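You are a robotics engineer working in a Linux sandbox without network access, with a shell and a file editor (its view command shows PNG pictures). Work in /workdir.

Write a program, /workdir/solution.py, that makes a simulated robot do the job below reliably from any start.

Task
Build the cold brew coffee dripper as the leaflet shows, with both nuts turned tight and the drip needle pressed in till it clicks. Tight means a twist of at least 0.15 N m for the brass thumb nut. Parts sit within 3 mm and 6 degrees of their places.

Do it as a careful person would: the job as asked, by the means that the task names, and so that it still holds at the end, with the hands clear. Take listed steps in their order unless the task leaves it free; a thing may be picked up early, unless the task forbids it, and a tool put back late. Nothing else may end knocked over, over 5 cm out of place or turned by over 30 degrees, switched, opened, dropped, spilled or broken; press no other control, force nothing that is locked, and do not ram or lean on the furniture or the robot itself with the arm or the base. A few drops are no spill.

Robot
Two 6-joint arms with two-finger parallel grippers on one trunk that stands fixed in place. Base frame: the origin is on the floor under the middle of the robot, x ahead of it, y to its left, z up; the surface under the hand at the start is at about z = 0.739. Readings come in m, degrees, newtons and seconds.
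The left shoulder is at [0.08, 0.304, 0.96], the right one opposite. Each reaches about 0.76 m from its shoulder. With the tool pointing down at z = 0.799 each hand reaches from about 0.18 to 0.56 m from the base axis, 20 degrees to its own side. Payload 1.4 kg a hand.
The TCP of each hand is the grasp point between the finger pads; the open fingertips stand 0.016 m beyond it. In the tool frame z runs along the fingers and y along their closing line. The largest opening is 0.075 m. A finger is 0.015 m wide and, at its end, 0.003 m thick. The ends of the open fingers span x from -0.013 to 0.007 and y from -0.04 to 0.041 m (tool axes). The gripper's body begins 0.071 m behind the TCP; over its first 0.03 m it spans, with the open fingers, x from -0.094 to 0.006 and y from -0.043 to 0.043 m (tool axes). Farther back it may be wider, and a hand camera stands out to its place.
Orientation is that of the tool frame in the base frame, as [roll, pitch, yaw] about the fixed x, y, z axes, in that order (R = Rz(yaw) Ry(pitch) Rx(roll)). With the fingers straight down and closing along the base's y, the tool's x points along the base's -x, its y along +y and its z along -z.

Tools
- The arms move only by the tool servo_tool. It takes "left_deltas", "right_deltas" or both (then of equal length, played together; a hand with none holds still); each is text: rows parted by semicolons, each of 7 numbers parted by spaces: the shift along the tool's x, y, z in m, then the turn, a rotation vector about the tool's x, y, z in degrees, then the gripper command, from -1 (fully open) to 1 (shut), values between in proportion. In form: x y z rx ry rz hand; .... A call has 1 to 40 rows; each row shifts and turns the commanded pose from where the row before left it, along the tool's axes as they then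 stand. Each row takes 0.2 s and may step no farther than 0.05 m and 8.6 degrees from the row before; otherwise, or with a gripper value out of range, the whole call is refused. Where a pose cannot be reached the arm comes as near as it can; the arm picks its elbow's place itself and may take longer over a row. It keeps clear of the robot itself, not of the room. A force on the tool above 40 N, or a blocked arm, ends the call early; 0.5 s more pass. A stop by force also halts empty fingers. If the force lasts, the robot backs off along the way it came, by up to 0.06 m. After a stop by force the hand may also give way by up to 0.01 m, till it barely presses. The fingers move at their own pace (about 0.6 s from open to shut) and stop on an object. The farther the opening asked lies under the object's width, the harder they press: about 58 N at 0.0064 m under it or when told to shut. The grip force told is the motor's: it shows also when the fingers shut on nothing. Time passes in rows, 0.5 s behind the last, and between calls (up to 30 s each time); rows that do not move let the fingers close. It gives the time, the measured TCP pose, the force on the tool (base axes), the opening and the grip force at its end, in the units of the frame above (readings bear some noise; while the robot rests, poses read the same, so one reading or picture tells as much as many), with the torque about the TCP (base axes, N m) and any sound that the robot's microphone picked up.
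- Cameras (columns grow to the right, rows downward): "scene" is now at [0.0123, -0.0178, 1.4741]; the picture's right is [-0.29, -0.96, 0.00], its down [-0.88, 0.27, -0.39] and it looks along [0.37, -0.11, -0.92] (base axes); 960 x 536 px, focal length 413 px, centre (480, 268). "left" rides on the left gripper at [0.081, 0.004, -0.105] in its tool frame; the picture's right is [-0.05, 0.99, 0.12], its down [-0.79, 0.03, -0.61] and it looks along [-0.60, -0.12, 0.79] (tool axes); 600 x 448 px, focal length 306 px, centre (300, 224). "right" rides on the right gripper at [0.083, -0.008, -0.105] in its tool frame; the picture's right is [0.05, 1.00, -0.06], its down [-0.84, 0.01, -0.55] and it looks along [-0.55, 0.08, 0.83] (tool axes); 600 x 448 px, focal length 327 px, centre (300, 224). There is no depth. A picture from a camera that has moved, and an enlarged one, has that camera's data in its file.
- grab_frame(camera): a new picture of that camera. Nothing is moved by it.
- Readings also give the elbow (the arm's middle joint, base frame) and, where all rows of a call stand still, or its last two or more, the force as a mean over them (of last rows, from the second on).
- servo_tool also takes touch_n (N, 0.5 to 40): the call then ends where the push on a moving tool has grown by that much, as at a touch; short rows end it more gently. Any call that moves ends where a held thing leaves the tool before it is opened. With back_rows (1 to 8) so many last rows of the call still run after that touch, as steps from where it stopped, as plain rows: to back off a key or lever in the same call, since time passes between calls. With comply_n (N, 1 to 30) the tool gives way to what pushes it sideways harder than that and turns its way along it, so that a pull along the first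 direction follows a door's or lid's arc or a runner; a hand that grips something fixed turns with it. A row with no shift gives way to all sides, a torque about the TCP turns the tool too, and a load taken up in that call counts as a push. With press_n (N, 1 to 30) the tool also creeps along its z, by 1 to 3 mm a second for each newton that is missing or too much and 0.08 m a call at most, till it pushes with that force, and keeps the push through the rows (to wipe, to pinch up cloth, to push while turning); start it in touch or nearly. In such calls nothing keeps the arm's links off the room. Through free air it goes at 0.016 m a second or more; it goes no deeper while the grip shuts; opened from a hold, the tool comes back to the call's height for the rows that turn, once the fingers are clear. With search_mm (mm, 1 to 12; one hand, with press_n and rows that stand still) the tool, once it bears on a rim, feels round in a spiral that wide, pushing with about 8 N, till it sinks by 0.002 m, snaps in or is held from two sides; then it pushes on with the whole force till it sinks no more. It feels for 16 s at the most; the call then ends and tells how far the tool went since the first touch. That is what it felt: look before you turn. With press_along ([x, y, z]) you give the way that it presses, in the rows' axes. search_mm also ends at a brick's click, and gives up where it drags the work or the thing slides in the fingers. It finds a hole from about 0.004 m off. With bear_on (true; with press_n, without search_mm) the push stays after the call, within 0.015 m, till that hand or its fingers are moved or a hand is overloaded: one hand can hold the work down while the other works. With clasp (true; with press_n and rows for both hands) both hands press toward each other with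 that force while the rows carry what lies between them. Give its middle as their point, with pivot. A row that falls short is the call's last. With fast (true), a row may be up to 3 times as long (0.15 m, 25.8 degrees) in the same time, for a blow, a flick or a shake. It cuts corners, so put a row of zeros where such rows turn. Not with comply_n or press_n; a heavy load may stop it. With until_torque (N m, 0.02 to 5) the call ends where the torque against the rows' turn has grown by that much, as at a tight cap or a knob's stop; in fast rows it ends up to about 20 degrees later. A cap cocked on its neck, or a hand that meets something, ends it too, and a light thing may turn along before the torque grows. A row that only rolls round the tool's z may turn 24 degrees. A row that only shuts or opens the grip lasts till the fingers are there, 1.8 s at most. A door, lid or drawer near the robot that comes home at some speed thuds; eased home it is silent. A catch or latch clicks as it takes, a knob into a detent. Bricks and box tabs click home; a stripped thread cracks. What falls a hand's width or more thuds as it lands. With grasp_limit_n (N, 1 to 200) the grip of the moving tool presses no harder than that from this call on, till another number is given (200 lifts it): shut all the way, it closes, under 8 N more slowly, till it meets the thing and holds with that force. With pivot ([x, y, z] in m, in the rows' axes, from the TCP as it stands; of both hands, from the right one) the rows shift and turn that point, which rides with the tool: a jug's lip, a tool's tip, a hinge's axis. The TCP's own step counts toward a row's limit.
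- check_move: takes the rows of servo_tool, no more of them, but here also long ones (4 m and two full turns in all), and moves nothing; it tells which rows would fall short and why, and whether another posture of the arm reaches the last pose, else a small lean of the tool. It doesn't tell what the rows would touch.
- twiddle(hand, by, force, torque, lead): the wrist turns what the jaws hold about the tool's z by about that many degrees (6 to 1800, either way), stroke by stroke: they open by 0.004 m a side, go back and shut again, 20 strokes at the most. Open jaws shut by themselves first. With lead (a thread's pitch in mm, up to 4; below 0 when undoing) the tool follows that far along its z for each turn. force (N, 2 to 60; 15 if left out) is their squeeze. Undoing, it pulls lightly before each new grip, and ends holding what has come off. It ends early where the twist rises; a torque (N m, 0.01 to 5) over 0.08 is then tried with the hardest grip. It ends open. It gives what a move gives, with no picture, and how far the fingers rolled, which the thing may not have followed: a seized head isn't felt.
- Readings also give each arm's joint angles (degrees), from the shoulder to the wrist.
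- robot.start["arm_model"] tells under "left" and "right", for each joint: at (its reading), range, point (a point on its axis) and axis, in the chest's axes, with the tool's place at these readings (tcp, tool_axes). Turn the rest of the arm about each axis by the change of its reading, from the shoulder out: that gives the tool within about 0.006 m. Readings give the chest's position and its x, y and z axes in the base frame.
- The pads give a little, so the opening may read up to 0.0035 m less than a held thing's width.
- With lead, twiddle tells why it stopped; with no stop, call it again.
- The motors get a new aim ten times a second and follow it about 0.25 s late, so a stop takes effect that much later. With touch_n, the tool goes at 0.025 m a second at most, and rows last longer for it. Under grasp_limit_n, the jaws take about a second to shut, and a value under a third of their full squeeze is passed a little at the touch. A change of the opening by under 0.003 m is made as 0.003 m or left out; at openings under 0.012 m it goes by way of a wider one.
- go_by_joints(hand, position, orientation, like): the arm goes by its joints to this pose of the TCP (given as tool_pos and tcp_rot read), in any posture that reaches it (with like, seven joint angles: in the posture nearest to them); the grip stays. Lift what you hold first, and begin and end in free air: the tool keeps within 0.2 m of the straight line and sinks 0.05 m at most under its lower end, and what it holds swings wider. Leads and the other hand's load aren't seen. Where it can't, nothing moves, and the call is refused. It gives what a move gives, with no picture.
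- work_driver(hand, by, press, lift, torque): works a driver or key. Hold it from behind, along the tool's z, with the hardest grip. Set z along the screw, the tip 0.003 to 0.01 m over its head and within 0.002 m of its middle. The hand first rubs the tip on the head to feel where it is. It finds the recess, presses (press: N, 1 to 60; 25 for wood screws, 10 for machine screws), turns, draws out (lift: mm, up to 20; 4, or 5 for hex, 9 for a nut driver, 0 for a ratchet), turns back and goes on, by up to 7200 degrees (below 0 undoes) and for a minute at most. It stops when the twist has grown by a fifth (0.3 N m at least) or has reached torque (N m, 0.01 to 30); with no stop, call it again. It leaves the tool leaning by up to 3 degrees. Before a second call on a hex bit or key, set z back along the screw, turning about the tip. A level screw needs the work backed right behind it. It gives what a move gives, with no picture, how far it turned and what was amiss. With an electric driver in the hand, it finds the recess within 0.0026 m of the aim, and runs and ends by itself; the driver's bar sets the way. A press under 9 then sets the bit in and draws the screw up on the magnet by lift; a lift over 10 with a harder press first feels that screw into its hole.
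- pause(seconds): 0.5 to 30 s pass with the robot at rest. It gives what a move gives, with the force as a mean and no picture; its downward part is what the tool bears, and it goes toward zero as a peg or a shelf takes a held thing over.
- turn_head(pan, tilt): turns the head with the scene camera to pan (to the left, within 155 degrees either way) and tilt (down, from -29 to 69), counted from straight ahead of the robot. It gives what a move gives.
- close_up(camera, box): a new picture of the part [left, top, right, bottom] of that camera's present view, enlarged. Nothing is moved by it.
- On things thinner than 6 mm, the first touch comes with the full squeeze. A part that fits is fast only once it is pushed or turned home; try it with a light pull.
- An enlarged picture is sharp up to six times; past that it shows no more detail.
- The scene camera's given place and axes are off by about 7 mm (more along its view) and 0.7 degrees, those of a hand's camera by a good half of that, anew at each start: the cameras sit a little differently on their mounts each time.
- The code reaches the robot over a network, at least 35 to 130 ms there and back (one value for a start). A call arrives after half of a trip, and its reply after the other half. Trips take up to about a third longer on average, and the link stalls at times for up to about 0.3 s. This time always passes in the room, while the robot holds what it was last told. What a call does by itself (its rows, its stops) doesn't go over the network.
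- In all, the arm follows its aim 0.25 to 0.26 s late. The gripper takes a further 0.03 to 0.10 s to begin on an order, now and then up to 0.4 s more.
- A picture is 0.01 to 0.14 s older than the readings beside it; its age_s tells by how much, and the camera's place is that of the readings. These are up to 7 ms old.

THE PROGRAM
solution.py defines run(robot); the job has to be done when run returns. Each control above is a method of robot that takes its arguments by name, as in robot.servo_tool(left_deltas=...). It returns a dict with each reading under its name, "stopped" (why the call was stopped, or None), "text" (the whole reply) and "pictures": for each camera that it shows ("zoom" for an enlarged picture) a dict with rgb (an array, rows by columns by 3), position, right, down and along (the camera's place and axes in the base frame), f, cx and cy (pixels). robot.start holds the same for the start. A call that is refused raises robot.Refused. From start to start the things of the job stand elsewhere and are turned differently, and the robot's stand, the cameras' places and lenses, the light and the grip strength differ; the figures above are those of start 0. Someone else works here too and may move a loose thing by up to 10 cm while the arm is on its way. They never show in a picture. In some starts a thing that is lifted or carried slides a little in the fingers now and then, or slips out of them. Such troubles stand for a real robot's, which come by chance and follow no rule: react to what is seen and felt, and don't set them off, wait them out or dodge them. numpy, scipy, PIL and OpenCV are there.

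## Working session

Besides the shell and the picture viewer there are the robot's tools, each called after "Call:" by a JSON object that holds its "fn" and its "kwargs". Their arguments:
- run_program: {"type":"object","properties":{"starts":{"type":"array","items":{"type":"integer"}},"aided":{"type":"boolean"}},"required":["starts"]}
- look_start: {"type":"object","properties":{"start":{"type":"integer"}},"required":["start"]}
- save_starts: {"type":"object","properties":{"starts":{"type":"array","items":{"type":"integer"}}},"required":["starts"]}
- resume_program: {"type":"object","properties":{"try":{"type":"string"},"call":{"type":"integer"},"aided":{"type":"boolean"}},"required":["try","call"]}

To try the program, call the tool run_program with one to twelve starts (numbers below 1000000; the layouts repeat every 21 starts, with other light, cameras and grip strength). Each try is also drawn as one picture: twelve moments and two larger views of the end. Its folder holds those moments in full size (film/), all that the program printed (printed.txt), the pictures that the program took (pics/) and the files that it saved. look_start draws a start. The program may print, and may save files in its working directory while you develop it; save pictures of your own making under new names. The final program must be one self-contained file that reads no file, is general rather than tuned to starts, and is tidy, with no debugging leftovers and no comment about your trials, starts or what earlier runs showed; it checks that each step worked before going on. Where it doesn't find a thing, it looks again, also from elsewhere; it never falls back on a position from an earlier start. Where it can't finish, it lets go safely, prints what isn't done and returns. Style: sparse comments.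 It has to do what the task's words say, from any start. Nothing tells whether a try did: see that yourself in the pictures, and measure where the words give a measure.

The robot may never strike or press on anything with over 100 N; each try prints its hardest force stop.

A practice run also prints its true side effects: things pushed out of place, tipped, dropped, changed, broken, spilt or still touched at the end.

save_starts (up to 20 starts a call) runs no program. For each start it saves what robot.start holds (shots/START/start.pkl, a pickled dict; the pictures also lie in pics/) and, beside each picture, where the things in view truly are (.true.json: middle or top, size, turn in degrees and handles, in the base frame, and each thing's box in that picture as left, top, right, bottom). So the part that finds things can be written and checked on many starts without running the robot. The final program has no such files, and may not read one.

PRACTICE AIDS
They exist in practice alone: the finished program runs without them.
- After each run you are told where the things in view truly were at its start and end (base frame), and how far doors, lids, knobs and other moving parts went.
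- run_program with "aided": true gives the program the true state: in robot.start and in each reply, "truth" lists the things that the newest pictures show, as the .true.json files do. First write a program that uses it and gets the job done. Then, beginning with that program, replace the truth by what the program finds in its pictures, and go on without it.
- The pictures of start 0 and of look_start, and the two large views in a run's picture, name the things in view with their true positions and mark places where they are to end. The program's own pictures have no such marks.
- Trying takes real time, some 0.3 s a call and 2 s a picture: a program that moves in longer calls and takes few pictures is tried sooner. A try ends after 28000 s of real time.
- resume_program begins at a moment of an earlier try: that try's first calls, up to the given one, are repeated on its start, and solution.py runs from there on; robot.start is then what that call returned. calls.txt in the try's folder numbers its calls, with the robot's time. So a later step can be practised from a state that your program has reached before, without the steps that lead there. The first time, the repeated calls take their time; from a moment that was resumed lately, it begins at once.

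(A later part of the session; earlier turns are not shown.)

```bash
cd /workdir && cat src/h_arm.py src/i_sight.py
```

```text
from g_plan import *


# ---------------------------------------------------------------- moving

class Setback(Exception):
    """A step didn't go as planned and has to be begun again."""


class Stopped(Setback):
    """The robot ended a move early."""


class Astray(Setback):
    """A thing isn't where it was thought to be."""


TIPS = np.array([0, 0, 0.016])


class Arm(Limb):
    """Moves by true poses, which it turns into the poses that have to be commanded."""

    FRICTION = np.array([0.05, 0.3, 0.12, 0.45, 0.45, 0.48]) * DEG
    LAG = np.array([0, 0, 0, 0.45, 0.45, 0.45])
    STIFFNESS = np.array([400, 400, 400, 10, 10, 10])

    def connect(self, call):
        self.call, self.opening, self.load = call, OPEN, None
        self.command = self.read
        self.relax()

    def relax(self):
        """Takes the place where the arm has got to as the place where it is meant to be."""
        self.meant, self.sense, self.trim = self.q, np.zeros(6), np.zeros(6)

    @property
    def aim(self):
        """The true posture that the present command stands for."""
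        return self.meant + self.error(self.levers_at(self.meant), self.belief.x)

    @property
    def parked(self):
        a = SIDE[self.name] * 65 * DEG
        return inverse(self.name, frame(shoulder(self.name) + 0.25 * heading(a) + UP * 0.05, tool_axes(a, 0)))

    def send(self, commands, **options):
        """Each command is a pose or a new opening of the fingers."""
        rows, now, stride = [], self.command, np.array([0.048, 8.3 * DEG]) * (3 if options.get('fast') else 1)
        for T in commands:
            if np.isscalar(T):
                self.opening, T = T, now
            last, count = now, 1 + int(np.max(gap_between(now, T) / stride))
            for k in range(count):
                D = inv(now) @ blend(last, T, (k + 1) / count)
                shift, turn = D[:3, 3].round(4), (rotvec(D[:3, :3]) / DEG).round(2)
                now = now @ frame(shift, rot(turn * DEG))
                rows.append((' '.join(f'{value:.4f}' for value in (*shift, *turn, 1 - 2 * self.opening / OPEN)), now))
        for k in range(0, len(rows), 40):
            texts, poses = zip(*rows[k:k + 40])
            reply = self.call('servo_tool', **{self.name + '_deltas': '; '.join(texts)}, **options)
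            self.command = poses[-1]
            if reply['stopped']:
                self.stay(reply)
                raise Stopped(reply['stopped'])

    def stay(self, reply):
        """After a stop, makes the place where the arm stands its command again."""
        self.command = self.read
        self.relax()
        position, orientation, like = (reply[self.name + key] for key in ('_tool_pos', '_tcp_rot', '_joint angles'))
        with suppress(Setback):
            self.call('go_by_joints', hand=self.name, position=position, orientation=orientation, like=like)

    def follow(self, postures, opening=None, **options):
        """Goes through these true postures, one in each row, with each joint's command ahead by its friction and lag."""
        aims = []
        for q in map(self.angles_to_read, postures):
            self.sense, self.meant = np.clip(self.sense + (q - self.meant) / (0.25 * DEG), -1, 1), q
            aims.append(q + self.sense * self.FRICTION + self.trim)
        aims += self.LAG * np.diff(aims, axis=0, append=aims[-1:])
        self.send([opening] * (opening is not None) + list(forward(self.name, np.clip(aims, JOINT_LOW, JOINT_HIGH))), **options)

    def travel(self, path):
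        postures = []
        for a, b in zip(path, path[1:]):
            stretch = self.subdivide(np.array([a, b]), 0.032 if self.load else 0.042, 7.5 * DEG)
            postures += [(2 * a + stretch[1]) / 3, *(stretch[1:-1]), (stretch[-2] + 2 * b) / 3, b]
        self.trim = np.zeros(6)
        self.follow(postures + postures[-1:])

    def straight(self, start, *poses, step):
        """Postures from pose to pose, at most `step` apart."""
        way = []
        for A, B in zip((start,) + poses, poses):
            count = 1 + int(np.max(np.divide(gap_between(A, B), (step, 6 * DEG))))
            way += [blend(A, B, (k + 1) / count) for k in range(count)]
        return list(self.posture(np.array(way)))

    def line(self, *poses, step=0.012, **options):
        postures = self.straight(self.tool(self.aim), *poses, step=step)
        self.follow(postures + postures[-1:], **options)

    def stroke(self, T, run_up=0.007 * UP):
        """Comes to T with every joint from one side. What that misses by repeats, and is allowed for from then on."""
        start = self.posture(shifted(T, run_up)) + np.array([0.35, 0, 0, 0, -0.7, 0.7]) * DEG
        postures = self.straight(self.tool(self.aim), self.tool(start), step=0.01)
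        self.follow(postures + list(start + np.outer((0, 0.35, 0.65, 0.87, 1, 1), self.posture(T) - start)))

    def learn(self):
        self.trim = np.clip(self.trim + 0.8 * (self.meant - self.q), -1.5 * DEG, 1.5 * DEG)

    def settle(self, T, within, run_up=0.007 * UP):
        for k in range(4):
            self.stroke(T, run_up)
            miss = apply(self.pose(), TIPS) - apply(T, TIPS)
            note('   settle', miss / MM, gap_between(T, self.pose())[1] / DEG, self.trim / DEG)  # DEV
            if norm(miss) < within * (1 + k / 3):
                return
            if norm(miss) > 6 * MM:
                raise Setback("something is in the hand's way")
            self.learn()

    def jaws(self, opening, squeeze=200):
        self.send([opening], grasp_limit_n=squeeze)
        return self.gap

    def ease(self, *opening):
        """Takes the strain out of the joints, so that the hand doesn't jump when the fingers open."""
        self.relax()
        self.send([blend(self.command, self.read, 0.5), self.read, self.read, *opening])

    def wind_up(self, q, point):
        """How far the soft joints' commands must lead for each newton of straight downward push at a point."""
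        _, points, axes = chain(self.name, q)
        return -np.cross(axes, point - apply(self.stand(), points))[..., 2] / self.STIFFNESS

    def press(self, T, point, more):
        """Aims at T and pushes down on the point by so many newtons more."""
        q = self.posture(T)
        self.trim = self.trim + more * self.wind_up(q, point)
        self.trim[3:] += 0.5 * np.clip(self.meant - self.q, -DEG, DEG)[3:]
        self.follow([q] * 3)

    @property
    def twisting(self):
        """The clockwise torque that the wrist puts on what it holds, by how far it lags beyond its friction."""
        axes = chain(self.name, self.q)[2][4:, 2]
        return -axes @ ((self.meant + self.trim - self.q) * self.STIFFNESS)[4:] / (axes @ axes)
from h_arm import *


# ---------------------------------------------------------------- looking

class Observer:
    """Keeps the world's belief in step with what the cameras show."""

    def __init__(self, robot):
        self.robot, self.world = robot, World(robot.start, Arm)
        self.arms = list(self.world.arms.values())
        self.views = {name: Picture(data, name) for name, data in robot.start['pictures'].items()}
        self.heard = ''
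        for arm in self.arms:
            arm.connect(self.call)

    def call(self, tool, **arguments):
        try:
            reply = getattr(self.robot, tool)(**arguments)
        except self.robot.Refused as refusal:
            raise Setback(f'the robot refused {tool}: {refusal}') from refusal
        self.heard += str(reply.get('heard', ''))
        if 'left_tool_pos' in reply:
            for arm in self.arms:
                arm.take_readings(reply)
        return reply

    def whole(self, camera):
        self.raw = self.call('grab_frame', camera=camera)['pictures'][camera]
        self.views[camera] = Picture(self.raw, camera)
        return self.views[camera]

    def close_up(self, camera, points):
        """An enlarged picture of these points."""
        view, arm = self.views[camera], self.world.arms.get(camera)
        P = apply(inv(arm.pose() @ arm.mount if arm else self.world.camera(view)), points)
        uv = np.clip(view.project(P), 0, view.size)
        half = view.size / 2 * np.clip(np.max((np.ptp(uv, axis=0) + 30) / view.size), 0.4 if arm else 0.2, 1)
        if half[0] > 0.42 * view.size[0]:
            return self.whole(camera)
        middle = np.clip((uv.min(0) + uv.max(0)) / 2, half, view.size - half)
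        box = [float(value) for value in (*(middle - half), *(middle + half))]
        return Picture(self.call('close_up', camera=camera, box=box)['pictures']['zoom'], camera)

    def mosaic(self):
        """The whole table, from enlarged parts of the scene camera's view."""
        view = self.whole('scene')
        near = view.project(apply(inv(view.told), (0.16, 0, self.world.table)))[1]
        half, tiles = view.size / 6, []
        for row in (1, 2.85):
            for column in (-1.88, 0, 1.88):
                middle = np.clip((view.size[0] / 2 + column * half[0], near - row * half[1]), half, view.size - half)
                box = [float(value) for value in (*(middle - half), *(middle + half))]
                tiles.append(self.call('close_up', camera='scene', box=box)['pictures']['zoom'])
        return Picture(stitch(self.raw, tiles), 'scene')

    def pictures(self, arm, points):
        """Close-ups from the arm's camera and, unless the points are hidden from it, from the scene camera."""
        scene = self.views['scene']
        seen = unhidden(apply(inv(self.world.camera(scene)), evenly(points, 60)), self.world.blockers(scene, self.world.things))
        return [self.close_up(camera, points) for camera in (arm.name, 'scene')[:1 + (seen.mean() > 0.1)]]

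    def sight(self, pictures, things, *doubts, least=0.55):
        """Fits the things to the pictures; each doubt tells how far some things may have shifted."""
        world, tried = self.world, []
        before = world.belief.P.copy()
        for k, doubt in enumerate(({}, *doubts)):
            world.belief.P = before.copy()
            for thing, sigma in doubt.items():
                thing.loosen(sigma)
            fit = world.fit(pictures, things)
            expected = 8 + sum(len(t.support) * CLARITY.get(things[t.index].kind, 1) for t in fit.traces)
            tried.append((np.prod(fit.support()) / expected - 0.03 * k, fit, world.belief.P))
            if tried[-1][0] > 0.74 - 0.08 * k and fit.x @ fit.x < 12 + 20 * k:
                break
        mark, fit, world.belief.P = max(tried, key=lambda row: row[0])
        import dev; dev.sighted(self, pictures, things, tried, fit)  # DEV
        if mark < least:
            world.belief.P = before
            return False
        world.accept(fit)
        return True

    def go(self, arm, goal, opening=None):
        """Takes the arm to a posture, round whatever is in the way."""
        gap = arm.gap if opening is None else max(arm.gap, opening)
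        load = np.zeros((0, 4))
        if arm.load:
            load = with_radii(apply(inv(arm.pose()) @ arm.load.place(), evenly(arm.load.shape.skin, 90)), 1 * MM)
        path = Room(self.world, arm).route(arm.aim, goal, gap, load)
        if path is None:
            raise Setback('there is no free way for the arm')
        arm.opening = arm.opening if opening is None else opening
        arm.travel(path)

    def park(self, *arms):
        for arm in arms:
            if np.abs(arm.aim - arm.parked).max() > 0.2:
                self.go(arm, arm.parked, None if arm.load else OPEN)

    def look_around(self, arm, stray=0):
        """Looks over the table from several postures, which also tells the arm's joint errors."""
        world, side = self.world, SIDE[arm.name]
        for swing, lean, turn in np.array([(5, 0, -10), (-10, 20, -35), (-50, 5, 45)]) + world.rng.normal(0, stray, (3, 3)):
            a = side * swing * DEG
            T = frame(shoulder(arm.name) + 0.26 * heading(a) + UP * 0.045, tool_axes(a + side * turn * DEG, abs(lean) * DEG))
            q = arm.posture(T)
            if arm.leeway(q) < 0 or Room(world, arm).clearance(q, OPEN) < 0.025:
                continue
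            self.go(arm, q)
            picture = self.whole(arm.name)
            back = inv(world.camera(picture))
            seen = [t for t in world.known() if t.kind not in (*FITTINGS, *GLASS) and picture.shows(apply(back, t.middle), 25)]
            seen = sorted(seen, key=lambda t: -t.shape.reach / norm(apply(back, t.middle)))[:8]
            if seen:
                self.sight([picture], seen, {}, {})
            if len(world.known()) < len(world.things):
                Finder(world, picture).find_lost()
        self.park(arm)

    def survey(self):
        world = self.world
        for arm in self.arms:
            world.fit_fingers(self.views[arm.name])
            arm.travel([arm.aim, arm.parked])
        self.call('turn_head', pan=0, tilt=56)
        self.call('pause', seconds=0.5)
        finder = Finder(world, self.mosaic())
        finder.find_lost()
        for arm in self.arms:
            self.look_around(arm)
        finder.find_lost(lenient=True)

    def search(self, stray):
        """Looks over the table from the head and, while a part is missing, with the hands' cameras."""
        def missing():
            return {t.kind for t in self.world.things if t.lost and t.astray}

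        self.park(*self.arms)
        finder = Finder(self.world, self.mosaic())
        finder.review()
        for arm in self.arms:
            if missing() and not arm.load:
                self.look_around(arm, stray)
        finder.find_lost(lenient=True, kinds=missing())
```

```bash
cd /workdir && cat src/j_build.py
```

```text
from i_sight import *


# ---------------------------------------------------------------- building

NUDGED, MOVED, SWAYED = spread(1.5, 0, 0, 1), spread(6, 0, 0, 4), spread(3, 0.5, 1, 2)
SLID, SLID_FAR = np.array([3 * MM, 0.3 * MM, 3 * MM, 0.02, 0.07, 0.02]), np.array([7 * MM, MM, 7 * MM, 0.05, 0.22, 0.05])


class NutTurner:
    """Runs a nut down its stud stroke by stroke, tightens it and sets the tower straight again."""

    def __init__(self, job, nut, step):
        self.job, self.nut, self.step, self.size = job, nut, step, MM * job.world.scale
        self.width = GRIPS['nut'][0] * self.size
        self.opening = self.width + 0.014
        ways = [(arm, hold, self.swing(arm, hold)) for arm in job.arms for hold in styles('nut', job.world.scale)[0][1::2]]
        self.arm, self.hold, angles = max(ways, key=lambda way: len(way[2]) * (0.5 - way[1][2, 2]))
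        if len(angles) < 8:
            raise Setback('no hand can turn the nut')
        self.first, self.last = angles[-1], angles[1]
        note('screw', self.arm.name, 'lean', np.arccos(-self.hold[2, 2]) / DEG, 'sweep', (self.first - self.last) / DEG)  # DEV

    def swing(self, arm, hold):
        """The widest stretch of turns about the upright through which the arm can hold the nut in this way."""
        bottom = self.job.seat(self.step)[:3, 3] - UP * NUT_TRAVEL * self.size
        angles = bearing(arm.name, bottom) + np.arange(-120, 121, 4) * DEG
        room, free = Room(self.job.world, arm, [self.nut], alone=True), True
        for rise in (0, 20 * MM):
            q = arm.posture(frame(bottom + UP * rise) @ frame(R=rz(angles)) @ hold)
            free &= (arm.leeway(q) > 2.5 * DEG) & (room.clearance(q, self.opening) > 1 * MM + rise / 4)
        return max(np.split(angles, np.flatnonzero(~free)), key=len)[1:]

    @property
    def height(self):
        """Of the nut over the shelf, in mm."""
        return self.job.offset(self.nut, self.step)[2] + NUT_TRAVEL

    def at(self, angle):
        lower = self.height - np.clip(self.height - 2.5, 0, NUT_TRAVEL)
        return frame(self.nut.position - UP * lower * self.size) @ frame(R=rz(angle)) @ self.hold

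    @property
    def angle(self):
        middle = (self.first + self.last) / 2
        return middle + wrap(yaw_of(self.arm.tool(self.arm.aim) @ inv(self.hold)) - middle)

    def sweep(self, end, opening, pace=16 * DEG, **options):
        rows = np.arange(2 + int(abs(end - self.angle) / pace))
        speed = np.minimum(np.minimum(rows, rows[::-1]) + 0.6, 2)
        angles = self.angle + (end - self.angle) * np.cumsum(speed) / speed.sum()
        self.arm.follow(self.arm.posture(self.at(angles)), opening, fast=True, **options)

    def turn(self, angle, shift=0):
        T = self.arm.tool(self.arm.aim)
        axis = (T @ inv(self.hold))[:3, 3]
        self.arm.line(frame(axis + shift, rz(angle)) @ shifted(T, -axis), step=0.004)

    def look(self):
        self.nut.loosen(spread(0.2, 0.5, 0, 0))
        if not self.job.inspect(self.arm, self.nut, self.step) or norm(self.job.offset(self.nut, self.step)[:2]) > 4:
            raise Setback("the nut isn't on its stud")
        import dev; dev.truth(self.job)  # DEV

    def run_down(self):
        """Strokes till the twist rises; the last ones are slow and light, to spare the thread."""
        turns = (self.first - self.last) / (2 * np.pi)
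        for _ in range(int((self.height / PITCH + 3) / turns)):
            before = self.height
            try:
                if before > 1.2:
                    self.sweep(self.last, self.width - 2.2 * MM, until_torque=0.1)
                else:
                    self.sweep(self.last, 0, 9 * DEG, until_torque=0.1, grasp_limit_n=12)
            except Stopped:
                return
            note('  stroke', before, self.arm.torque, self.arm.gap / MM, (apply(self.arm.pose(), TIPS) - apply(self.at(self.last), TIPS)) / MM)  # DEV
            self.nut.local = raised(self.nut.local, -min(PITCH * turns, before) * MM)
            self.sweep(self.first, self.opening)
            if before > 2.5 >= self.height:
                self.arm.line(self.at(self.first))
                self.look()
        raise Setback("the nut turns without getting tight")

    def tighten(self):
        if self.arm.jaws(0, 30) < self.width - 3 * MM:
            return False
        for _ in range(12):
            self.turn(-1.2 * DEG)
            note('  tighten', self.arm.twisting, self.arm.torque, yaw_of(self.arm.read) / DEG)  # DEV
            if self.arm.twisting > TIGHT:
                return True
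        return False

    def misfit(self):
        """The turn about the nut and the shift that would set the upper shelf squarely over the base."""
        job, shelf = self.job, self.job.built[11]
        job.sight(job.pictures(self.arm, shelf.corners), [shelf], {shelf: SWAYED}, {shelf: 3 * SWAYED})
        turn = wrap(yaw_of(job.base.pose()) - yaw_of(shelf.pose()), np.pi)
        along = job.base.pose()[:3, 0] * self.step.x * self.size
        shift = (job.base.position + along - shelf.position - rz(-turn) @ along) * (1, 1, 0)
        import dev; note('  misfit', turn / DEG, shift / MM); dev.truth(job)  # DEV
        return turn, shift

    def straighten(self):
        for _ in range(3):
            self.arm.ease()
            self.job.built[11].loosen(SWAYED / 2)
            turn, shift = self.misfit()
            if abs(turn) < 0.8 * DEG and norm(shift) < 2 * MM:
                return
            self.turn(turn, shift * (norm(shift) > 2 * MM))
            note('  back', self.arm.twisting, self.arm.torque)  # DEV

    def run(self):
        job, arm = self.job, self.arm
        job.park(*set(job.arms) - {arm})
        job.go(arm, arm.posture(raised(self.at(self.first), 0.016)), self.opening)
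        try:
            for _ in range(3):
                self.look()
                arm.settle(self.at(self.first), 1.5 * MM)
                self.run_down()
                if self.tighten():
                    break
                arm.ease(self.opening)
                self.sweep(self.first, self.opening)
            else:
                raise Setback("the nut doesn't get tight")
            self.straighten()
        finally:
            arm.ease(self.opening)
            arm.line(raised(arm.tool(arm.aim), 0.018))
        self.look()
        self.misfit()


class Builder(Observer):
    def __init__(self, robot):
        super().__init__(robot)
        self.begin()

    def begin(self):
        self.base, self.built, self.tight = self.world.one('base'), [], []

    def mates(self, step):
        return [self.built[k] for k in step.on] or [self.base]

    def seat(self, step):
        """Where the part of this step belongs, going by the parts that take it."""
        B, mates = self.base.pose(), self.mates(step)
        T = B @ frame(np.array([step.x, 0, step.z]) * MM * self.world.scale)
        if step.on:
            tops = [apply(t.place(), UP * t.shape.height) for t in mates]
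            T[:2, 3] = np.mean(tops, 0)[:2]
            if len(mates) == 2:
                T[:3, :3] = rz(np.arctan2(*(tops[1] - tops[0])[1::-1]))
            elif step.kind == 'short':
                T[:3, :3] = rz(yaw_of(mates[0].pose()))
        return T

    def rise(self, thing):
        return {'long': 0.024, 'needle': 0.026}.get(thing.kind, 0.016)

    def takings(self, things, poses=None):
        return [(t, Grasps(Room(self.world, arm, [t], poses, True), t, t.pose(), self.rise(t), True))
                for t in things for arm in self.arms]

    def leavings(self, thing, T, rise, taking=False):
        return [Grasps(Room(self.world, arm, [thing], alone=True), thing, T, rise, taking) for arm in self.arms]

    def spots(self, thing):
        """Free places on the table where a part can be set down, the handiest first."""
        world = self.world
        grid = grid_over([(0.26, -0.42), (0.54, 0.42)], 0.035) + UP * world.table
        room = Room(world, self.arms[0], [thing], alone=True)
        free = room.gaps(with_radii(grid + UP * 0.012, 0.0), 0.16) - thing.shape.radius
        free = np.minimum(free, world.inside_table(grid) - thing.shape.radius)
        appeal = np.minimum(free, 0.06) - 0.15 * np.linalg.norm(grid[:, :2] - (0.38, 0), axis=1) - (free < 0.012)
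        while appeal.max() > -0.5:
            spot = grid[np.argmax(appeal)]
            appeal[np.linalg.norm(grid - spot, axis=1) < 0.08] = -1
            yield from (shifted(T, spot) for T in turns(frame(), SYMMETRY.get(thing.kind, 0.1), 46 * DEG))

    def plan(self, things, step):
        """The cheapest way to bring one of the things to its seat: a thing, its two grasps and any stop on the table."""
        takings = self.takings(things)
        seats = self.leavings(things[0], self.seat(step), (step.entry * self.world.scale + 14) * MM)
        best = (np.inf,)

        def consider(leavings, extra, spot):
            nonlocal best
            for (thing, taking), leaving in zip(takings, leavings * len(things)):
                cost = taking.cost + leaving.cost + extra
                k = np.argmin(cost)
                if cost[k] < best[0]:
                    best = (cost[k], thing, taking.best[k], leaving.best[k], spot)

        consider(seats, 0, None)
        floor = min(g.cost.min() for _, g in takings) + min(g.cost.min() for g in seats) + 4
        for spot in islice(self.spots(things[0]), 12 * (step.kind not in ('long', 'needle'))):
            if best[0] <= floor + 2:
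                break
            again = self.leavings(things[0], spot, 0.016, True)
            consider(again, min(np.min(a.cost + b.cost) for a, b in zip(again, seats)) + 2, spot)
            floor += 1
        note('plan', step.kind, best[0], *([best[2].arm.name, 'lean', np.arccos(-best[3].tool[2, 2]) / DEG, 'spot', best[4] is not None and best[4][:2, 3]] if len(best) > 1 else []))  # DEV
        return best[1:]

    def pick(self, thing, grasp):
        arm, world = grasp.arm, self.world
        hold, clear = inv(thing.pose()) @ grasp.tool, inv(thing.pose()) @ grasp.clear
        self.park(*set(self.arms) - {arm})
        self.go(arm, arm.posture(grasp.clear), grasp.opening)
        thing.loosen(spread(0.5, 0, 0, 0.5 * (thing.kind in SYMMETRY)))
        if not self.sight(self.pictures(arm, thing.corners), [thing], {thing: MOVED}):
            thing.local = None
            raise Setback(f'the {thing.kind} is no longer where it was')
        arm.line(thing.pose() @ clear)
        arm.settle(thing.pose() @ hold, 1.4 * MM, 0.007 * unit((grasp.clear - grasp.tool)[:3, 3]))
        width = GRIPS[thing.kind][0] * MM * world.scale
        gap = arm.jaws(0)
        note(' gap', gap / MM, width / MM, (inv(thing.pose() @ hold) @ arm.pose())[:3, 3] / MM)  # DEV
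        if abs(gap + 1 * MM - width) > 4 * MM:
            arm.jaws(grasp.opening)
            arm.line(thing.pose() @ clear)
            thing.local = None
            raise Setback(f'the fingers missed the {thing.kind}')
        pinch = frame(apply(hold, (0, 0, 0.012)), np.c_[np.cross(hold[:3, 1], UP), hold[:3, 1], UP])
        thing.put(arm, inv(hold), np.array([1.2 * MM, 0.4 * MM, 1.2 * MM, 0.01, 0.02, 0.01]), pinch)
        arm.load = thing
        arm.line(raised(arm.tool(arm.aim), grasp.rise), step=0.008)

    def holding(self, grasp, T):
        """The tool pose, near the planned one, that has the held part at T or turned to an equal pose."""
        thing = grasp.arm.load
        in_hand = inv(grasp.arm.pose()) @ thing.pose()
        yaw = yaw_of(inv(T) @ grasp.tool @ in_hand)
        if thing.kind in SYMMETRY:
            yaw -= wrap(yaw, SYMMETRY[thing.kind])
        return T @ frame(R=rz(yaw)) @ inv(in_hand)

    def look_at_tower(self, pictures, mates):
        others = [t for t in [self.base] + self.built if t.kind not in (*GLASS, 'filter', 'nut') and t not in mates]
        others = sorted(others, key=lambda t: -t.corners[:, 2].max() - 0.03 * (t.kind == 'shelf'))[:4]
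        swayed = [t for t in mates + others if t is not self.base]
        return self.sight(pictures, mates + others, {self.base: NUDGED} | dict.fromkeys(swayed, SWAYED / 3),
                          {self.base: MOVED} | dict.fromkeys(swayed, SWAYED))

    def look_at_work(self, arm, step):
        thing, entry = arm.load, raised(self.seat(step), step.snug * MM)
        pictures = self.pictures(arm, np.vstack([thing.corners, apply(entry, 1.2 * thing.shape.corners * (1, 1, -0.2)),
                                                 apply(entry, SHAPES['lid'].corners * (1.6, 1.6, -1.6))]))
        if not self.look_at_tower(pictures, self.mates(step)):
            raise Setback("the dripper isn't where it was")
        if not self.sight(pictures, [thing], {thing: SLID}, {thing: SLID_FAR}, least=0.45):
            raise Setback(f'the {thing.kind} has shifted in the fingers')

    def offset(self, thing, step):
        """How far the part is from its seat, in mm at nominal size."""
        return (thing.position - self.seat(step)[:3, 3]) / MM / self.world.scale

    def insert(self, grasp, step):
        """Lines the held part up over its seat and lowers it till it is home."""
        arm, thing, size = grasp.arm, grasp.arm.load, MM * self.world.scale
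        offset = partial(self.offset, thing, step)

        def over(height, aside=0):
            return shifted(self.holding(grasp, raised(self.seat(step), height * size)), aside)

        def line_up(aside):
            for k in range(4):
                arm.stroke(over(step.snug + 4.5, aside))
                self.look_at_work(arm, step)
                note('  lined up', offset(), gap_between(over(0), arm.pose())[1] / DEG)  # DEV
                if max(norm(offset()[:2] - aside[:2] / MM), gap_between(over(0), arm.pose())[1] / (0.7 * DEG)) < 1 + k / 4:
                    return
                arm.learn()

        def lower(aside):
            for height in (*np.arange(step.snug - 3.5, 1, -7), -1.5):
                arm.line(over(height, aside), step=0.002)
                note('  down', height, offset(), arm.force)  # DEV
                if offset()[2] > height + 2.8 or norm(offset()[:2] - aside[:2] / MM) > 3.5:
                    break
            return offset()[2] < min(step.snug - 2, 6)

        self.look_at_work(arm, step)
        arm.line(over(max(offset()[2], step.entry + 8)))
        for attempt in range(6):
            aside = 1.3 * MM * (attempt > 1) * heading(2.4 * attempt)
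            line_up(aside)
            if lower(aside) and self.push_home(arm, step):
                return
        raise Setback(f"the {thing.kind} doesn't go into its place")

    def push_home(self, arm, step):
        """Pushes ever harder till the needle clicks, or gently till another part is down."""
        thing, point, force = arm.load, self.seat(step)[:3, 3], 0

        def home():
            return 'click' in self.heard if step.kind == 'needle' else self.offset(thing, step)[2] < 2.5

        if home():
            return True
        arm.relax()
        while force < (HARDEST_PUSH if step.kind == 'needle' else 4 if step.kind == 'shelf' else 12) and not home():
            force += 4
            arm.press(point, 4)
            note('  pressed', force, self.offset(thing, step), arm.force, arm.trim / DEG)  # DEV
            if norm(self.offset(thing, step)[:2]) > 8:
                break
        done = home()
        arm.press(point, -force)
        return done

    def release(self, grasp, T, seated):
        """Lets go of the held part, which then stands at T, and draws the hand back."""
        arm, thing = grasp.arm, grasp.arm.load
        T = frame(T[:3, 3], rz(yaw_of(thing.pose())))
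        if seated:
            local = inv(self.base.pose()) @ T
            thing.put(self.base, frame(local[:3, 3] / self.world.scale, local[:3, :3]), spread(0.4, 0.4, 0.2, 1))
        else:
            thing.lay(T, spread(2, 0, 0, 1))
        arm.load = None
        arm.ease(grasp.opening)
        arm.line(shifted(arm.tool(arm.aim), (grasp.clear - grasp.tool)[:3, 3]))

    def set_down(self, grasp, spot):
        arm, thing = grasp.arm, grasp.arm.load
        self.sight(self.pictures(arm, thing.corners), [thing], {thing: SLID}, {thing: SLID_FAR})
        arm.line(self.holding(grasp, raised(spot, 0.008)), self.holding(grasp, raised(spot, -0.001)), step=0.004)
        self.release(grasp, spot, False)

    def inspect(self, arm, thing, step):
        """Whether a part that has been let go is seen about where it belongs."""
        self.base.loosen(spread(0.3, 0, 0, 0.2))
        pictures = self.pictures(arm, np.vstack([t.corners for t in [thing] + self.mates(step)]))
        self.look_at_tower(pictures, self.mates(step))
        seen = self.sight(pictures, [thing], {thing: spread(1.5, 2.5, 2, 2)}, {thing: spread(3, 7, 6, 4)}, least=0.45)
        note('  seated', seen, self.offset(thing, step), tilt_of(thing.pose()) / DEG)  # DEV
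        return seen

    def fit_part(self, step):
        things = [t for t in self.world.all(step.kind) if t not in self.built and t.local is not None]
        plan = self.plan(things, step)
        if not plan:
            raise Setback(f'the {step.kind} is out of reach')
        thing, taking, leaving, spot = plan
        arm = taking.arm
        self.pick(thing, taking)
        self.go(arm, arm.posture(raised(leaving.tool, leaving.rise)))
        if spot is not None:
            return self.set_down(leaving, spot)
        self.heard = ''
        self.insert(leaving, step)
        self.release(leaving, self.seat(step), True)
        self.inspect(arm, thing, step)
        self.built.append(thing)

    def build(self):
        while len(self.built) < len(STEPS):
            import dev; dev.checkpoint(self)  # DEV
            if self.built and self.built[-1].kind == 'nut' and self.built[-1] not in self.tight:
                NutTurner(self, self.built[-1], STEPS[len(self.built) - 1]).run()
                self.tight.append(self.built[-1])
            else:
                self.fit_part(STEPS[len(self.built)])
        self.park(*self.arms)
```

```bash
cd /workdir && cat src/dev.py exp/main.py exp/mock.py exp/detall.py exp/det.py exp/mkw.py tools/ed.py tools/s.sh tools/env.sh tools/mont.py
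```

```text
import sys, time, os, pickle, re, numpy as np, cv2
np.set_printoptions(precision=2,suppress=True,linewidth=220)
TIME={};LIMIT=3000;BEAT=time.time();OUT=None;REC=None;N=0;STOP=99;T0=time.time()
def note(*a):
    global OUT
    if OUT is None: OUT=open('say.txt','w')
    print('%d/%.0f/%.0f'%(REC.n,REC.t,time.time()-T0) if REC else '',*[('%.3g'%x if isinstance(x,float) else re.sub(r'\[ +','[',re.sub(' +',' ',str(x))) if isinstance(x,np.ndarray) else x) for x in a],file=OUT,flush=True)
class Done(BaseException): pass
def watchdog():
    import faulthandler
    while time.time()-BEAT<240 and time.time()-T0<LIMIT: time.sleep(2)
    faulthandler.dump_traceback(open('hang.txt','w'));os._exit(3)
class Rec:
    def __init__(s, robot):
        global REC
        s._r=robot; s.start=robot.start; s.Refused=robot.Refused; s.n=0; s.t=robot.start.get('time_s',0); s.f=open('log.pkl','wb'); s.last=robot.start;REC=s;s.truth={}
        s._put('start',{},robot.start)
        import threading;threading.Thread(target=watchdog,daemon=True).start()
    def _put(s,name,kw,r):
        global BEAT;BEAT=time.time()
        d={k:v for k,v in r.items() if k!='pictures'};d['real']=time.time()-T0;d['took']=dict(TIME)
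        d['pictures']={c:{k:v for k,v in p.items() if k!='rgb'} for c,p in r['pictures'].items()}
        pickle.dump((s.n,name,kw,d),s.f); s.f.flush()
        if r.get('truth'): s.truth=r['truth']
    def __getattr__(s,name):
        def call(**kw):
            t0=time.time();r=getattr(s._r,name)(**kw);TIME[name]=TIME.get(name,0)+time.time()-t0;s.n+=1; s._put(name,kw,r);s.t=r.get('time_s',s.t)
            if 'left_tool_pos' in r: s.last=r
            if r.get('stopped'): note('STOP',r['stopped'][:110])
            for l in r['text'].splitlines():
                if re.search('sound|heard|click|thud|crack',l): note('SOUND',l[:150])
            return r
        return call
def sighted(job,pictures,things,tried,fit):
    global N
    w=job.world;x=w.outcome(fit);t=things[0];N+=1
    arm=w.arms.get(pictures[0].camera)
    from a_geom import inv,apply
    rel=lambda x: t.pose(x)[:3,3]-(arm.pose(x)[:3,3] if arm else 0)
    note('    sight#%d'%N,','.join(t.kind for t in things),' '.join('%.2f'%r[0] for r in tried),' '.join('%.2f/%d'%fit.support(view=v) for v in range(len(pictures))),'z2 %.0f'%(fit.x@fit.x),'d',(rel(x)-rel(w.belief.x))*1000)
    ims=[]
    for v,p in enumerate(pictures):
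        im=p.rgb.copy()
        for tr in fit.traces:
            if tr.view==v:
                for u,s in zip(tr.uv,tr.support): cv2.circle(im,tuple((u*8).round().astype(int).tolist()),6,(0,255,0) if s>.4 else (255,0,0),-1,cv2.LINE_AA,3)
        ims.append(cv2.resize(im,None,fx=448/im.shape[0],fy=448/im.shape[0],interpolation=cv2.INTER_AREA))
    os.makedirs('ov',exist_ok=True);cv2.imwrite('ov_%03d.jpg'%N,np.hstack(ims)[...,::-1])
def checkpoint(job):
    r=job.robot;job.robot=None
    for v in job.views.values():
        for k in ('tones','hues','pyramid'): v.__dict__.pop(k,None)
    import gzip
    keep={k:v.rgb for k,v in job.views.items()};raw=job.raw;job.raw=None
    for v in job.views.values(): v.rgb=None
    pickle.dump(job,gzip.open('state_%d.pkl'%REC.n,'wb',1));job.robot=r;job.raw=raw
    for k,v in job.views.items(): v.rgb=keep[k]
    note('== checkpoint',len(job.built),'s %.4f table %.4f real %.0f'%(job.world.scale,job.world.table,time.time()-T0),'cpu %.0f'%time.process_time(),{k:round(v) for k,v in TIME.items()})
    truth(job)
    if len(job.built)>=STOP: raise Done
def truth(job):
    T=REC.truth if REC else [];b=[t for t in T if 'base' in t['name']]
    if b:
        b=b[0];s=b['size'][0]/.2;a=np.radians(b['yaw']);R=np.array([[np.cos(a),np.sin(a)],[-np.sin(a),np.cos(a)]])
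        note('   truth s %.3f'%s,b['centre'],b['yaw'],*['%s %s %s t%.0f%s;'%(t['name'].split()[-1],(d*1000/s).round(),((np.array(t['foot_top_z'])-b['foot_top_z'][0])*1000/s).round(1),t.get('tilt',0),' y%.0f'%((t['yaw']-b['yaw']+45)%90-45) if 'post' in t['name'] or 'shelf' in t['name'] else '') for t in T[::-1] if t is not b and np.all(np.abs(d:=R@(np.array(t['centre'])-b['centre'])[:2])<(.1,.06))])
def restore(f,robot=None):
    import gzip
    job=pickle.load(gzip.open(f,'rb'));job.robot=robot
    from c_shapes import SHAPES
    for t in job.world.things: t.shape=SHAPES[t.kind]
    if REC: REC.n=int(f.split('_')[-1][:-4])
    return job
import sys; sys.path.insert(0,'/workdir/src')
from j_build import *
import dev, traceback
def run(robot):
    dev.STOP=12
    try:
        job=Builder(dev.Rec(robot));job.survey();job.build()
    except dev.Done: pass
    except Exception: note(traceback.format_exc());print(traceback.format_exc()[-600:])
"""Kinematic stand-in for the robot, with perfect sight: tests planning and routing."""
import sys; sys.path[:0]=['/workdir/exp','/workdir/tools','/workdir/src']
from mkw import *
from j_build import *
import dev,time,traceback
from scipy.spatial.transform import Rotation
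class Fake:
    def __init__(s,w):
        s.w=w;s.T={h:a.read.copy() for h,a in w.arms.items()};s.g={h:.075 for h in SIDE};s.t=0;s.n=0;s.job=None;s.low=9
    def reply(s):
        r=dict(stopped=None,text='click' if max(abs(a.trim[1]) for a in s.w.arms.values())>.002 else '')
        for h in SIDE: r.update({h+'_tool_pos':s.T[h][:3,3].copy(),h+'_tcp_rot':Rotation.from_matrix(s.T[h][:3,:3]).as_euler('xyz',degrees=True),h+'_finger_gap':s.g[h],h+'_contact_force':[0,0,0],h+'_ft_torque':[0,0,0],h+'_joint angles':0})
        return r
    def servo_tool(s,**kw):
        s.n+=1;s.t+=.6
        if kw.get('grasp_limit_n')==12: return dict(s.reply(),stopped='torque')
        for h in SIDE:
            for row in kw[h+'_deltas'].split(';') if h+'_deltas' in kw else ():
                v=np.array(row.split(),float);assert norm(v[:3])<=.05 and norm(v[3:6])<=8.6*(3 if kw.get('fast') else 1) and abs(v[6])<=1
                s.T[h]=s.T[h]@frame(v[:3],rot(v[3:6]*DEG));s.g[h]=(1-v[6])*.0375;s.t+=.2
                if v[6]==1:
                    t=s.w.arms[h].load or min(s.w.known(),key=lambda t:9*(t.kind not in GRIPS)+t.shape.distance(apply(np.linalg.inv(t.place())@s.T[h],[(0,y,.014) for y in (-.004,0,.004)])).min())
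                    s.g[h]=GRIPS[t.kind][0]*MM*s.w.scale-.001
        return s.reply()
    def go_by_joints(s,**kw): return s.reply()
    class Refused(Exception): pass
    def pause(s,**kw): return s.reply()
class Mock(Builder):
    def __init__(s,lay):
        w=s.world=true_world(lay);s.robot=Fake(w);s.arms=list(w.arms.values());s.heard=''
        for a in s.arms: a.__class__=Arm;a.connect(s.call)
        s.begin()
    def pictures(s,*a): return []
    def sight(s,*a,**k): return True
    def review(s,*a,**k): return True
Arm.twisting=property(lambda s:.3)
def one(lay):
    dev.OUT=open(f'/tmp/mock_{lay}.txt','w');dev.checkpoint=lambda j:None;t0=time.time();j=Mock(lay);e=''
    try: j.build()
    except Setback as x: e=str(x)
    except Exception: e=traceback.format_exc()[-700:]
    txt=open(f'/tmp/mock_{lay}.txt').read().splitlines()
    return '%d built %d sim %.0f calls %d cpu %.0f %s'%(lay,len(j.built),j.robot.t,j.robot.n,time.time()-t0,e)+''.join('\n      '+l for l in txt if l.startswith(' plan') and 'False' not in l or 'etback' in l)
if __name__=='__main__':
    from multiprocessing import Pool
    with Pool(2) as P:
        for r in P.imap(one,[int(a) for a in sys.argv[1:]] or range(21)): print(r,flush=True)
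import sys; sys.path[:0]=['/workdir/exp','/workdir/tools']
from det import *
import glob,os
def one(d):
    st=int(d.split('start')[1]);w,p=survey(d,False)
    T=L[st%21];out=[]
    s=[t for t in T if 'base' in t['name']][0]['size'][0]/.2
    for t in T:
        if t['name'] not in K: continue
        k=K[t['name']];c=[x for x in w.all(k) if x.local is not None]
        e=min([norm(x.middle[:2]-np.array(t['centre'][:2])) for x in c],default=9)
        if e>.036: out.append('%s %.0f'%(k,e*1000))
    print('   st',st,'lay',st%21,'s true %.3f'%s,'lost',[t.kind for t in w.things if t.local is None],'off',out,flush=True)
    F=p.F;C=[]
    for t in list(w.things):
        g=Thing(w,t.kind);g.marks=(0,0,0,0)
        if t.kind not in ('base',*FITTINGS) and os.environ.get('PH') and t is w.one(t.kind):
            x,P=w.belief.x.copy(),w.belief.P.copy();g.astray=True;F.lenient=False;getattr(F,'find_'+g.kind,F.find_part)(g);w.belief.x,w.belief.P=x,P
        C.append((t.kind,getattr(t,'marks',(0,0,0,0)),g.marks))
    pickle.dump(C,open(f'tools/col_{st}.pkl','wb'))
    cv2.imwrite(f'pics/det_{st}.png',overlay(w,p,.62)[...,::-1])
    pickle.dump(w,open(f'tools/world_{st%21}.pkl','wb'))
if __name__=='__main__':
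    from multiprocessing import Pool
    ds=sys.argv[1:] or sorted(glob.glob('runs/01[012]_start1*'))
    with Pool(2) as P: P.map(one,ds,1)
import sys; sys.path[:0]=['/workdir/exp','/workdir/tools']
from cal0 import *
from col import K,L
from f_find import *
import dev
def survey(d,verbose=True):
    dev.OUT=sys.stdout if verbose else open('/dev/null','w')
    log=loadlog(d);start=log[0][3]
    for h in SIDE: start['pictures'][h]=loadpic(f'{d}/pics/000_{h}.png')
    w=World(start)
    for h in SIDE: w.fit_fingers(Picture(start['pictures'][h],h))
    tiles=[]
    for n,name,kw,r in log:
        if 'left_tool_pos' in r and not tiles:
            for a in w.arms.values(): a.take_readings(r)
        if name=='grab_frame' and not tiles: whole=loadpic(r['file'])
        if name=='close_up': tiles.append(loadpic(r['file']))
    p=Picture(stitch(whole,tiles[:6]),'scene');t0=time.time()
    F=Finder(w,p);F.find_lost(False);F.find_lost(True);p.F=F
    print(d,'s %.3f table %.4f t %.1f'%(w.scale,w.table,time.time()-t0))
    return w,p
def overlay(w,p,k=1):
    im=cv2.resize(p.rgb,None,fx=k,fy=k,interpolation=cv2.INTER_AREA);B=inv(w.camera(p));bl=w.blockers(p)
    for t in w.known():
        A=B@t.place();tr=Trace(p,0,0,t.shape,A,bl)
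        for u in (p.project(apply(A,tr.edges[:,:3]))+.5)*k: cv2.circle(im,tuple(u.astype(int).tolist()),0,(0,255,0),-1)
    return im
if __name__=='__main__':
    mont([overlay(*survey(d),.62) for d in sys.argv[1:]],'pics/a.png',1)
import sys; sys.path[:0]=['/workdir/exp','/workdir/tools','/workdir/src']
import pickle
from f_find import *
from col import K,L
def true_world(lay):
    """The surveyed world, pulled onto the true layout."""
    w=pickle.load(open(f'/workdir/tools/world_{lay}.pkl','rb'));T=[t for t in L[lay] if t['name'] in K]
    pairs=[];used=[]
    for t in T:
        c=[x for x in w.all(K[t['name']]) if x not in used]
        x=min(c,key=lambda x:9 if x.local is None else norm(x.middle[:2]-np.array(t['centre'][:2])));used.append(x);pairs.append((x,t))
    ok=[(x,t) for x,t in pairs if x.local is not None and x.kind not in('long','short')]
    A=np.linalg.lstsq(np.array([[*x.middle[:2],1] for x,t in ok]),np.array([t['centre'][:2] for x,t in ok]),rcond=None)[0]
    b=[t for t in T if 'base' in t['name']][0];old={x:raised(x.pose(),-w.table) for x in w.known()}
    w.belief.x[:]=0;w.belief.x[SCALE]=b['size'][0]/.2;w.belief.x[TABLE]=b['foot_top_z'][0]
    for x,P in old.items():
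        P[:2,3]=np.r_[P[:2,3],1]@A;x.lay(raised(P,w.table),np.zeros(6))
    for x,t in pairs:
        if x.local is None: x.lay(frame((*t['centre'][:2],w.table)),np.zeros(6))
    return w
if __name__=='__main__':
    for lay in range(21):
        w=true_world(lay);b=w.one('base');r=w.one('rack')
        print(lay,'s %.2f'%w.scale,'base',(b.position[:2]*1000).round(),round(wrap(yaw_of(b.pose()),np.pi)/DEG),'rack',(r.position[:2]*1000).round(),round(wrap(yaw_of(r.pose()),np.pi)/DEG),
          'shelves',[(*(t.position[:2]*1000).round().astype(int).tolist(),round(wrap(yaw_of(t.pose()),np.pi)/DEG),round(tilt_of(t.pose())/DEG)) for t in w.all('shelf')],
          'far',[(t.kind,round(d*1000)) for t in w.known() if t.kind not in FITTINGS and (d:=min(norm((t.position-shoulder(h))[:2]) for h in SIDE))>.6 or (t.kind not in FITTINGS and d<.2)])
def sub(f,*pairs):
    f='/workdir/'+f;s=open(f).read()
    for a,b in pairs:
        assert s.count(a)==1,(f,a,s.count(a))
        s=s.replace(a,b)
    open(f,'w').write(s)
def cut(f,a,b,new):
    """replace from marker a up to (not including) marker b; b=None -> end"""
    f='/workdir/'+f;s=open(f).read();assert s.count(a)==1,(f,a,s.count(a));i=s.index(a);j=len(s) if b is None else s.index(b,i+1)
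    open(f,'w').write(s[:i]+new+s[j:])
#!/bin/bash
# short log of runs
for d in "$@"; do echo "## $d"; grep -v -E ' find |sight#|settle|lined up|truth| down | home ' $d/say.txt | cut -c1-150; grep truth $d/say.txt | tail -1; done
export OMP_NUM_THREADS=1 OPENBLAS_NUM_THREADS=1
import sys
from PIL import Image, ImageDraw
def mont(files, out, cols=2, scale=1.0, label=True):
    ims=[Image.open(f).convert('RGB') if isinstance(f,str) else Image.fromarray(f) for f in files]
    w=int(max(i.width for i in ims)*scale); h=int(max(i.height for i in ims)*scale)
    rows=(len(ims)+cols-1)//cols
    W=Image.new('RGB',(w*cols,h*rows))
    for k,i in enumerate(ims):
        if scale!=1: i=i.resize((int(i.width*scale),int(i.height*scale)),Image.LANCZOS)
        W.paste(i,((k%cols)*w,(k//cols)*h))
        if label and isinstance(files[k],str): ImageDraw.Draw(W).text(((k%cols)*w+3,(k//cols)*h+3),'/'.join(files[k].replace('/pics','').split('/')[-2:]),fill=(255,0,0))
    W.save(out)
if __name__=='__main__':
    mont(sys.argv[4:], sys.argv[1], int(sys.argv[2]), float(sys.argv[3]))
```

```bash
cd /workdir && . tools/env.sh && time timeout 560 python exp/detall.py 2>&1 | tail -50
```

```text
runs/010_start105 s 0.925 table 0.7498 t 11.7
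   st 105 lay 0 s true 0.935 lost [] off []
runs/010_start106 s 1.076 table 0.7465 t 11.7
   st 106 lay 1 s true 1.080 lost [] off []
runs/011_start107 s 0.993 table 0.7476 t 10.5
   st 107 lay 2 s true 1.020 lost [] off []
runs/011_start108 s 0.904 table 0.7420 t 13.0
   st 108 lay 3 s true 0.935 lost [] off []
runs/011_start109 s 0.976 table 0.7349 t 10.6
   st 109 lay 4 s true 0.955 lost [] off []
runs/011_start110 s 0.934 table 0.7462 t 10.5
   st 110 lay 5 s true 0.935 lost [] off []
runs/011_start111 s 1.064 table 0.7432 t 13.0
   st 111 lay 6 s true 1.055 lost ['amber'] off ['amber 9000']
runs/011_start112 s 0.949 table 0.7459 t 12.0
   st 112 lay 7 s true 0.960 lost [] off []
runs/011_start113 s 1.033 table 0.7490 t 13.0
   st 113 lay 8 s true 1.070 lost [] off []
runs/011_start114 s 1.046 table 0.7424 t 12.4
   st 114 lay 9 s true 1.060 lost [] off []
runs/011_start115 s 0.921 table 0.7482 t 12.0
   st 115 lay 10 s true 0.930 lost [] off ['short 36', 'long 38', 'funnel 38', 'filter 42', 'dish 42', 'flask 39', 'lid 39', 'nut 39']
runs/011_start116 s 1.019 table 0.7383 t 11.4
   st 116 lay 11 s true 1.025 lost [] off []
runs/012_start117 s 1.028 table 0.7393 t 12.6
   st 117 lay 12 s true 1.015 lost [] off []
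runs/012_start118 s 0.980 table 0.7330 t 14.1
   st 118 lay 13 s true 0.955 lost [] off []
runs/012_start119 s 0.984 table 0.7455 t 10.6
   st 119 lay 14 s true 1.025 lost [] off []
runs/012_start120 s 1.016 table 0.7416 t 10.5
   st 120 lay 15 s true 0.995 lost [] off []
runs/012_start121 s 1.026 table 0.7367 t 10.5
   st 121 lay 16 s true 1.020 lost [] off []
runs/012_start122 s 1.055 table 0.7419 t 10.2
   st 122 lay 17 s true 1.055 lost [] off []
runs/012_start123 s 0.962 table 0.7334 t 10.3
   st 123 lay 18 s true 0.935 lost [] off []
runs/012_start124 s 0.937 table 0.7362 t 11.5
   st 124 lay 19 s true 0.930 lost [] off []
runs/012_start125 s 0.936 table 0.7451 t 12.5
   st 125 lay 20 s true 0.955 lost ['beaker'] off ['beaker 9000']
real	2m14.283s
user	4m6.309s
sys	0m4.655s
```

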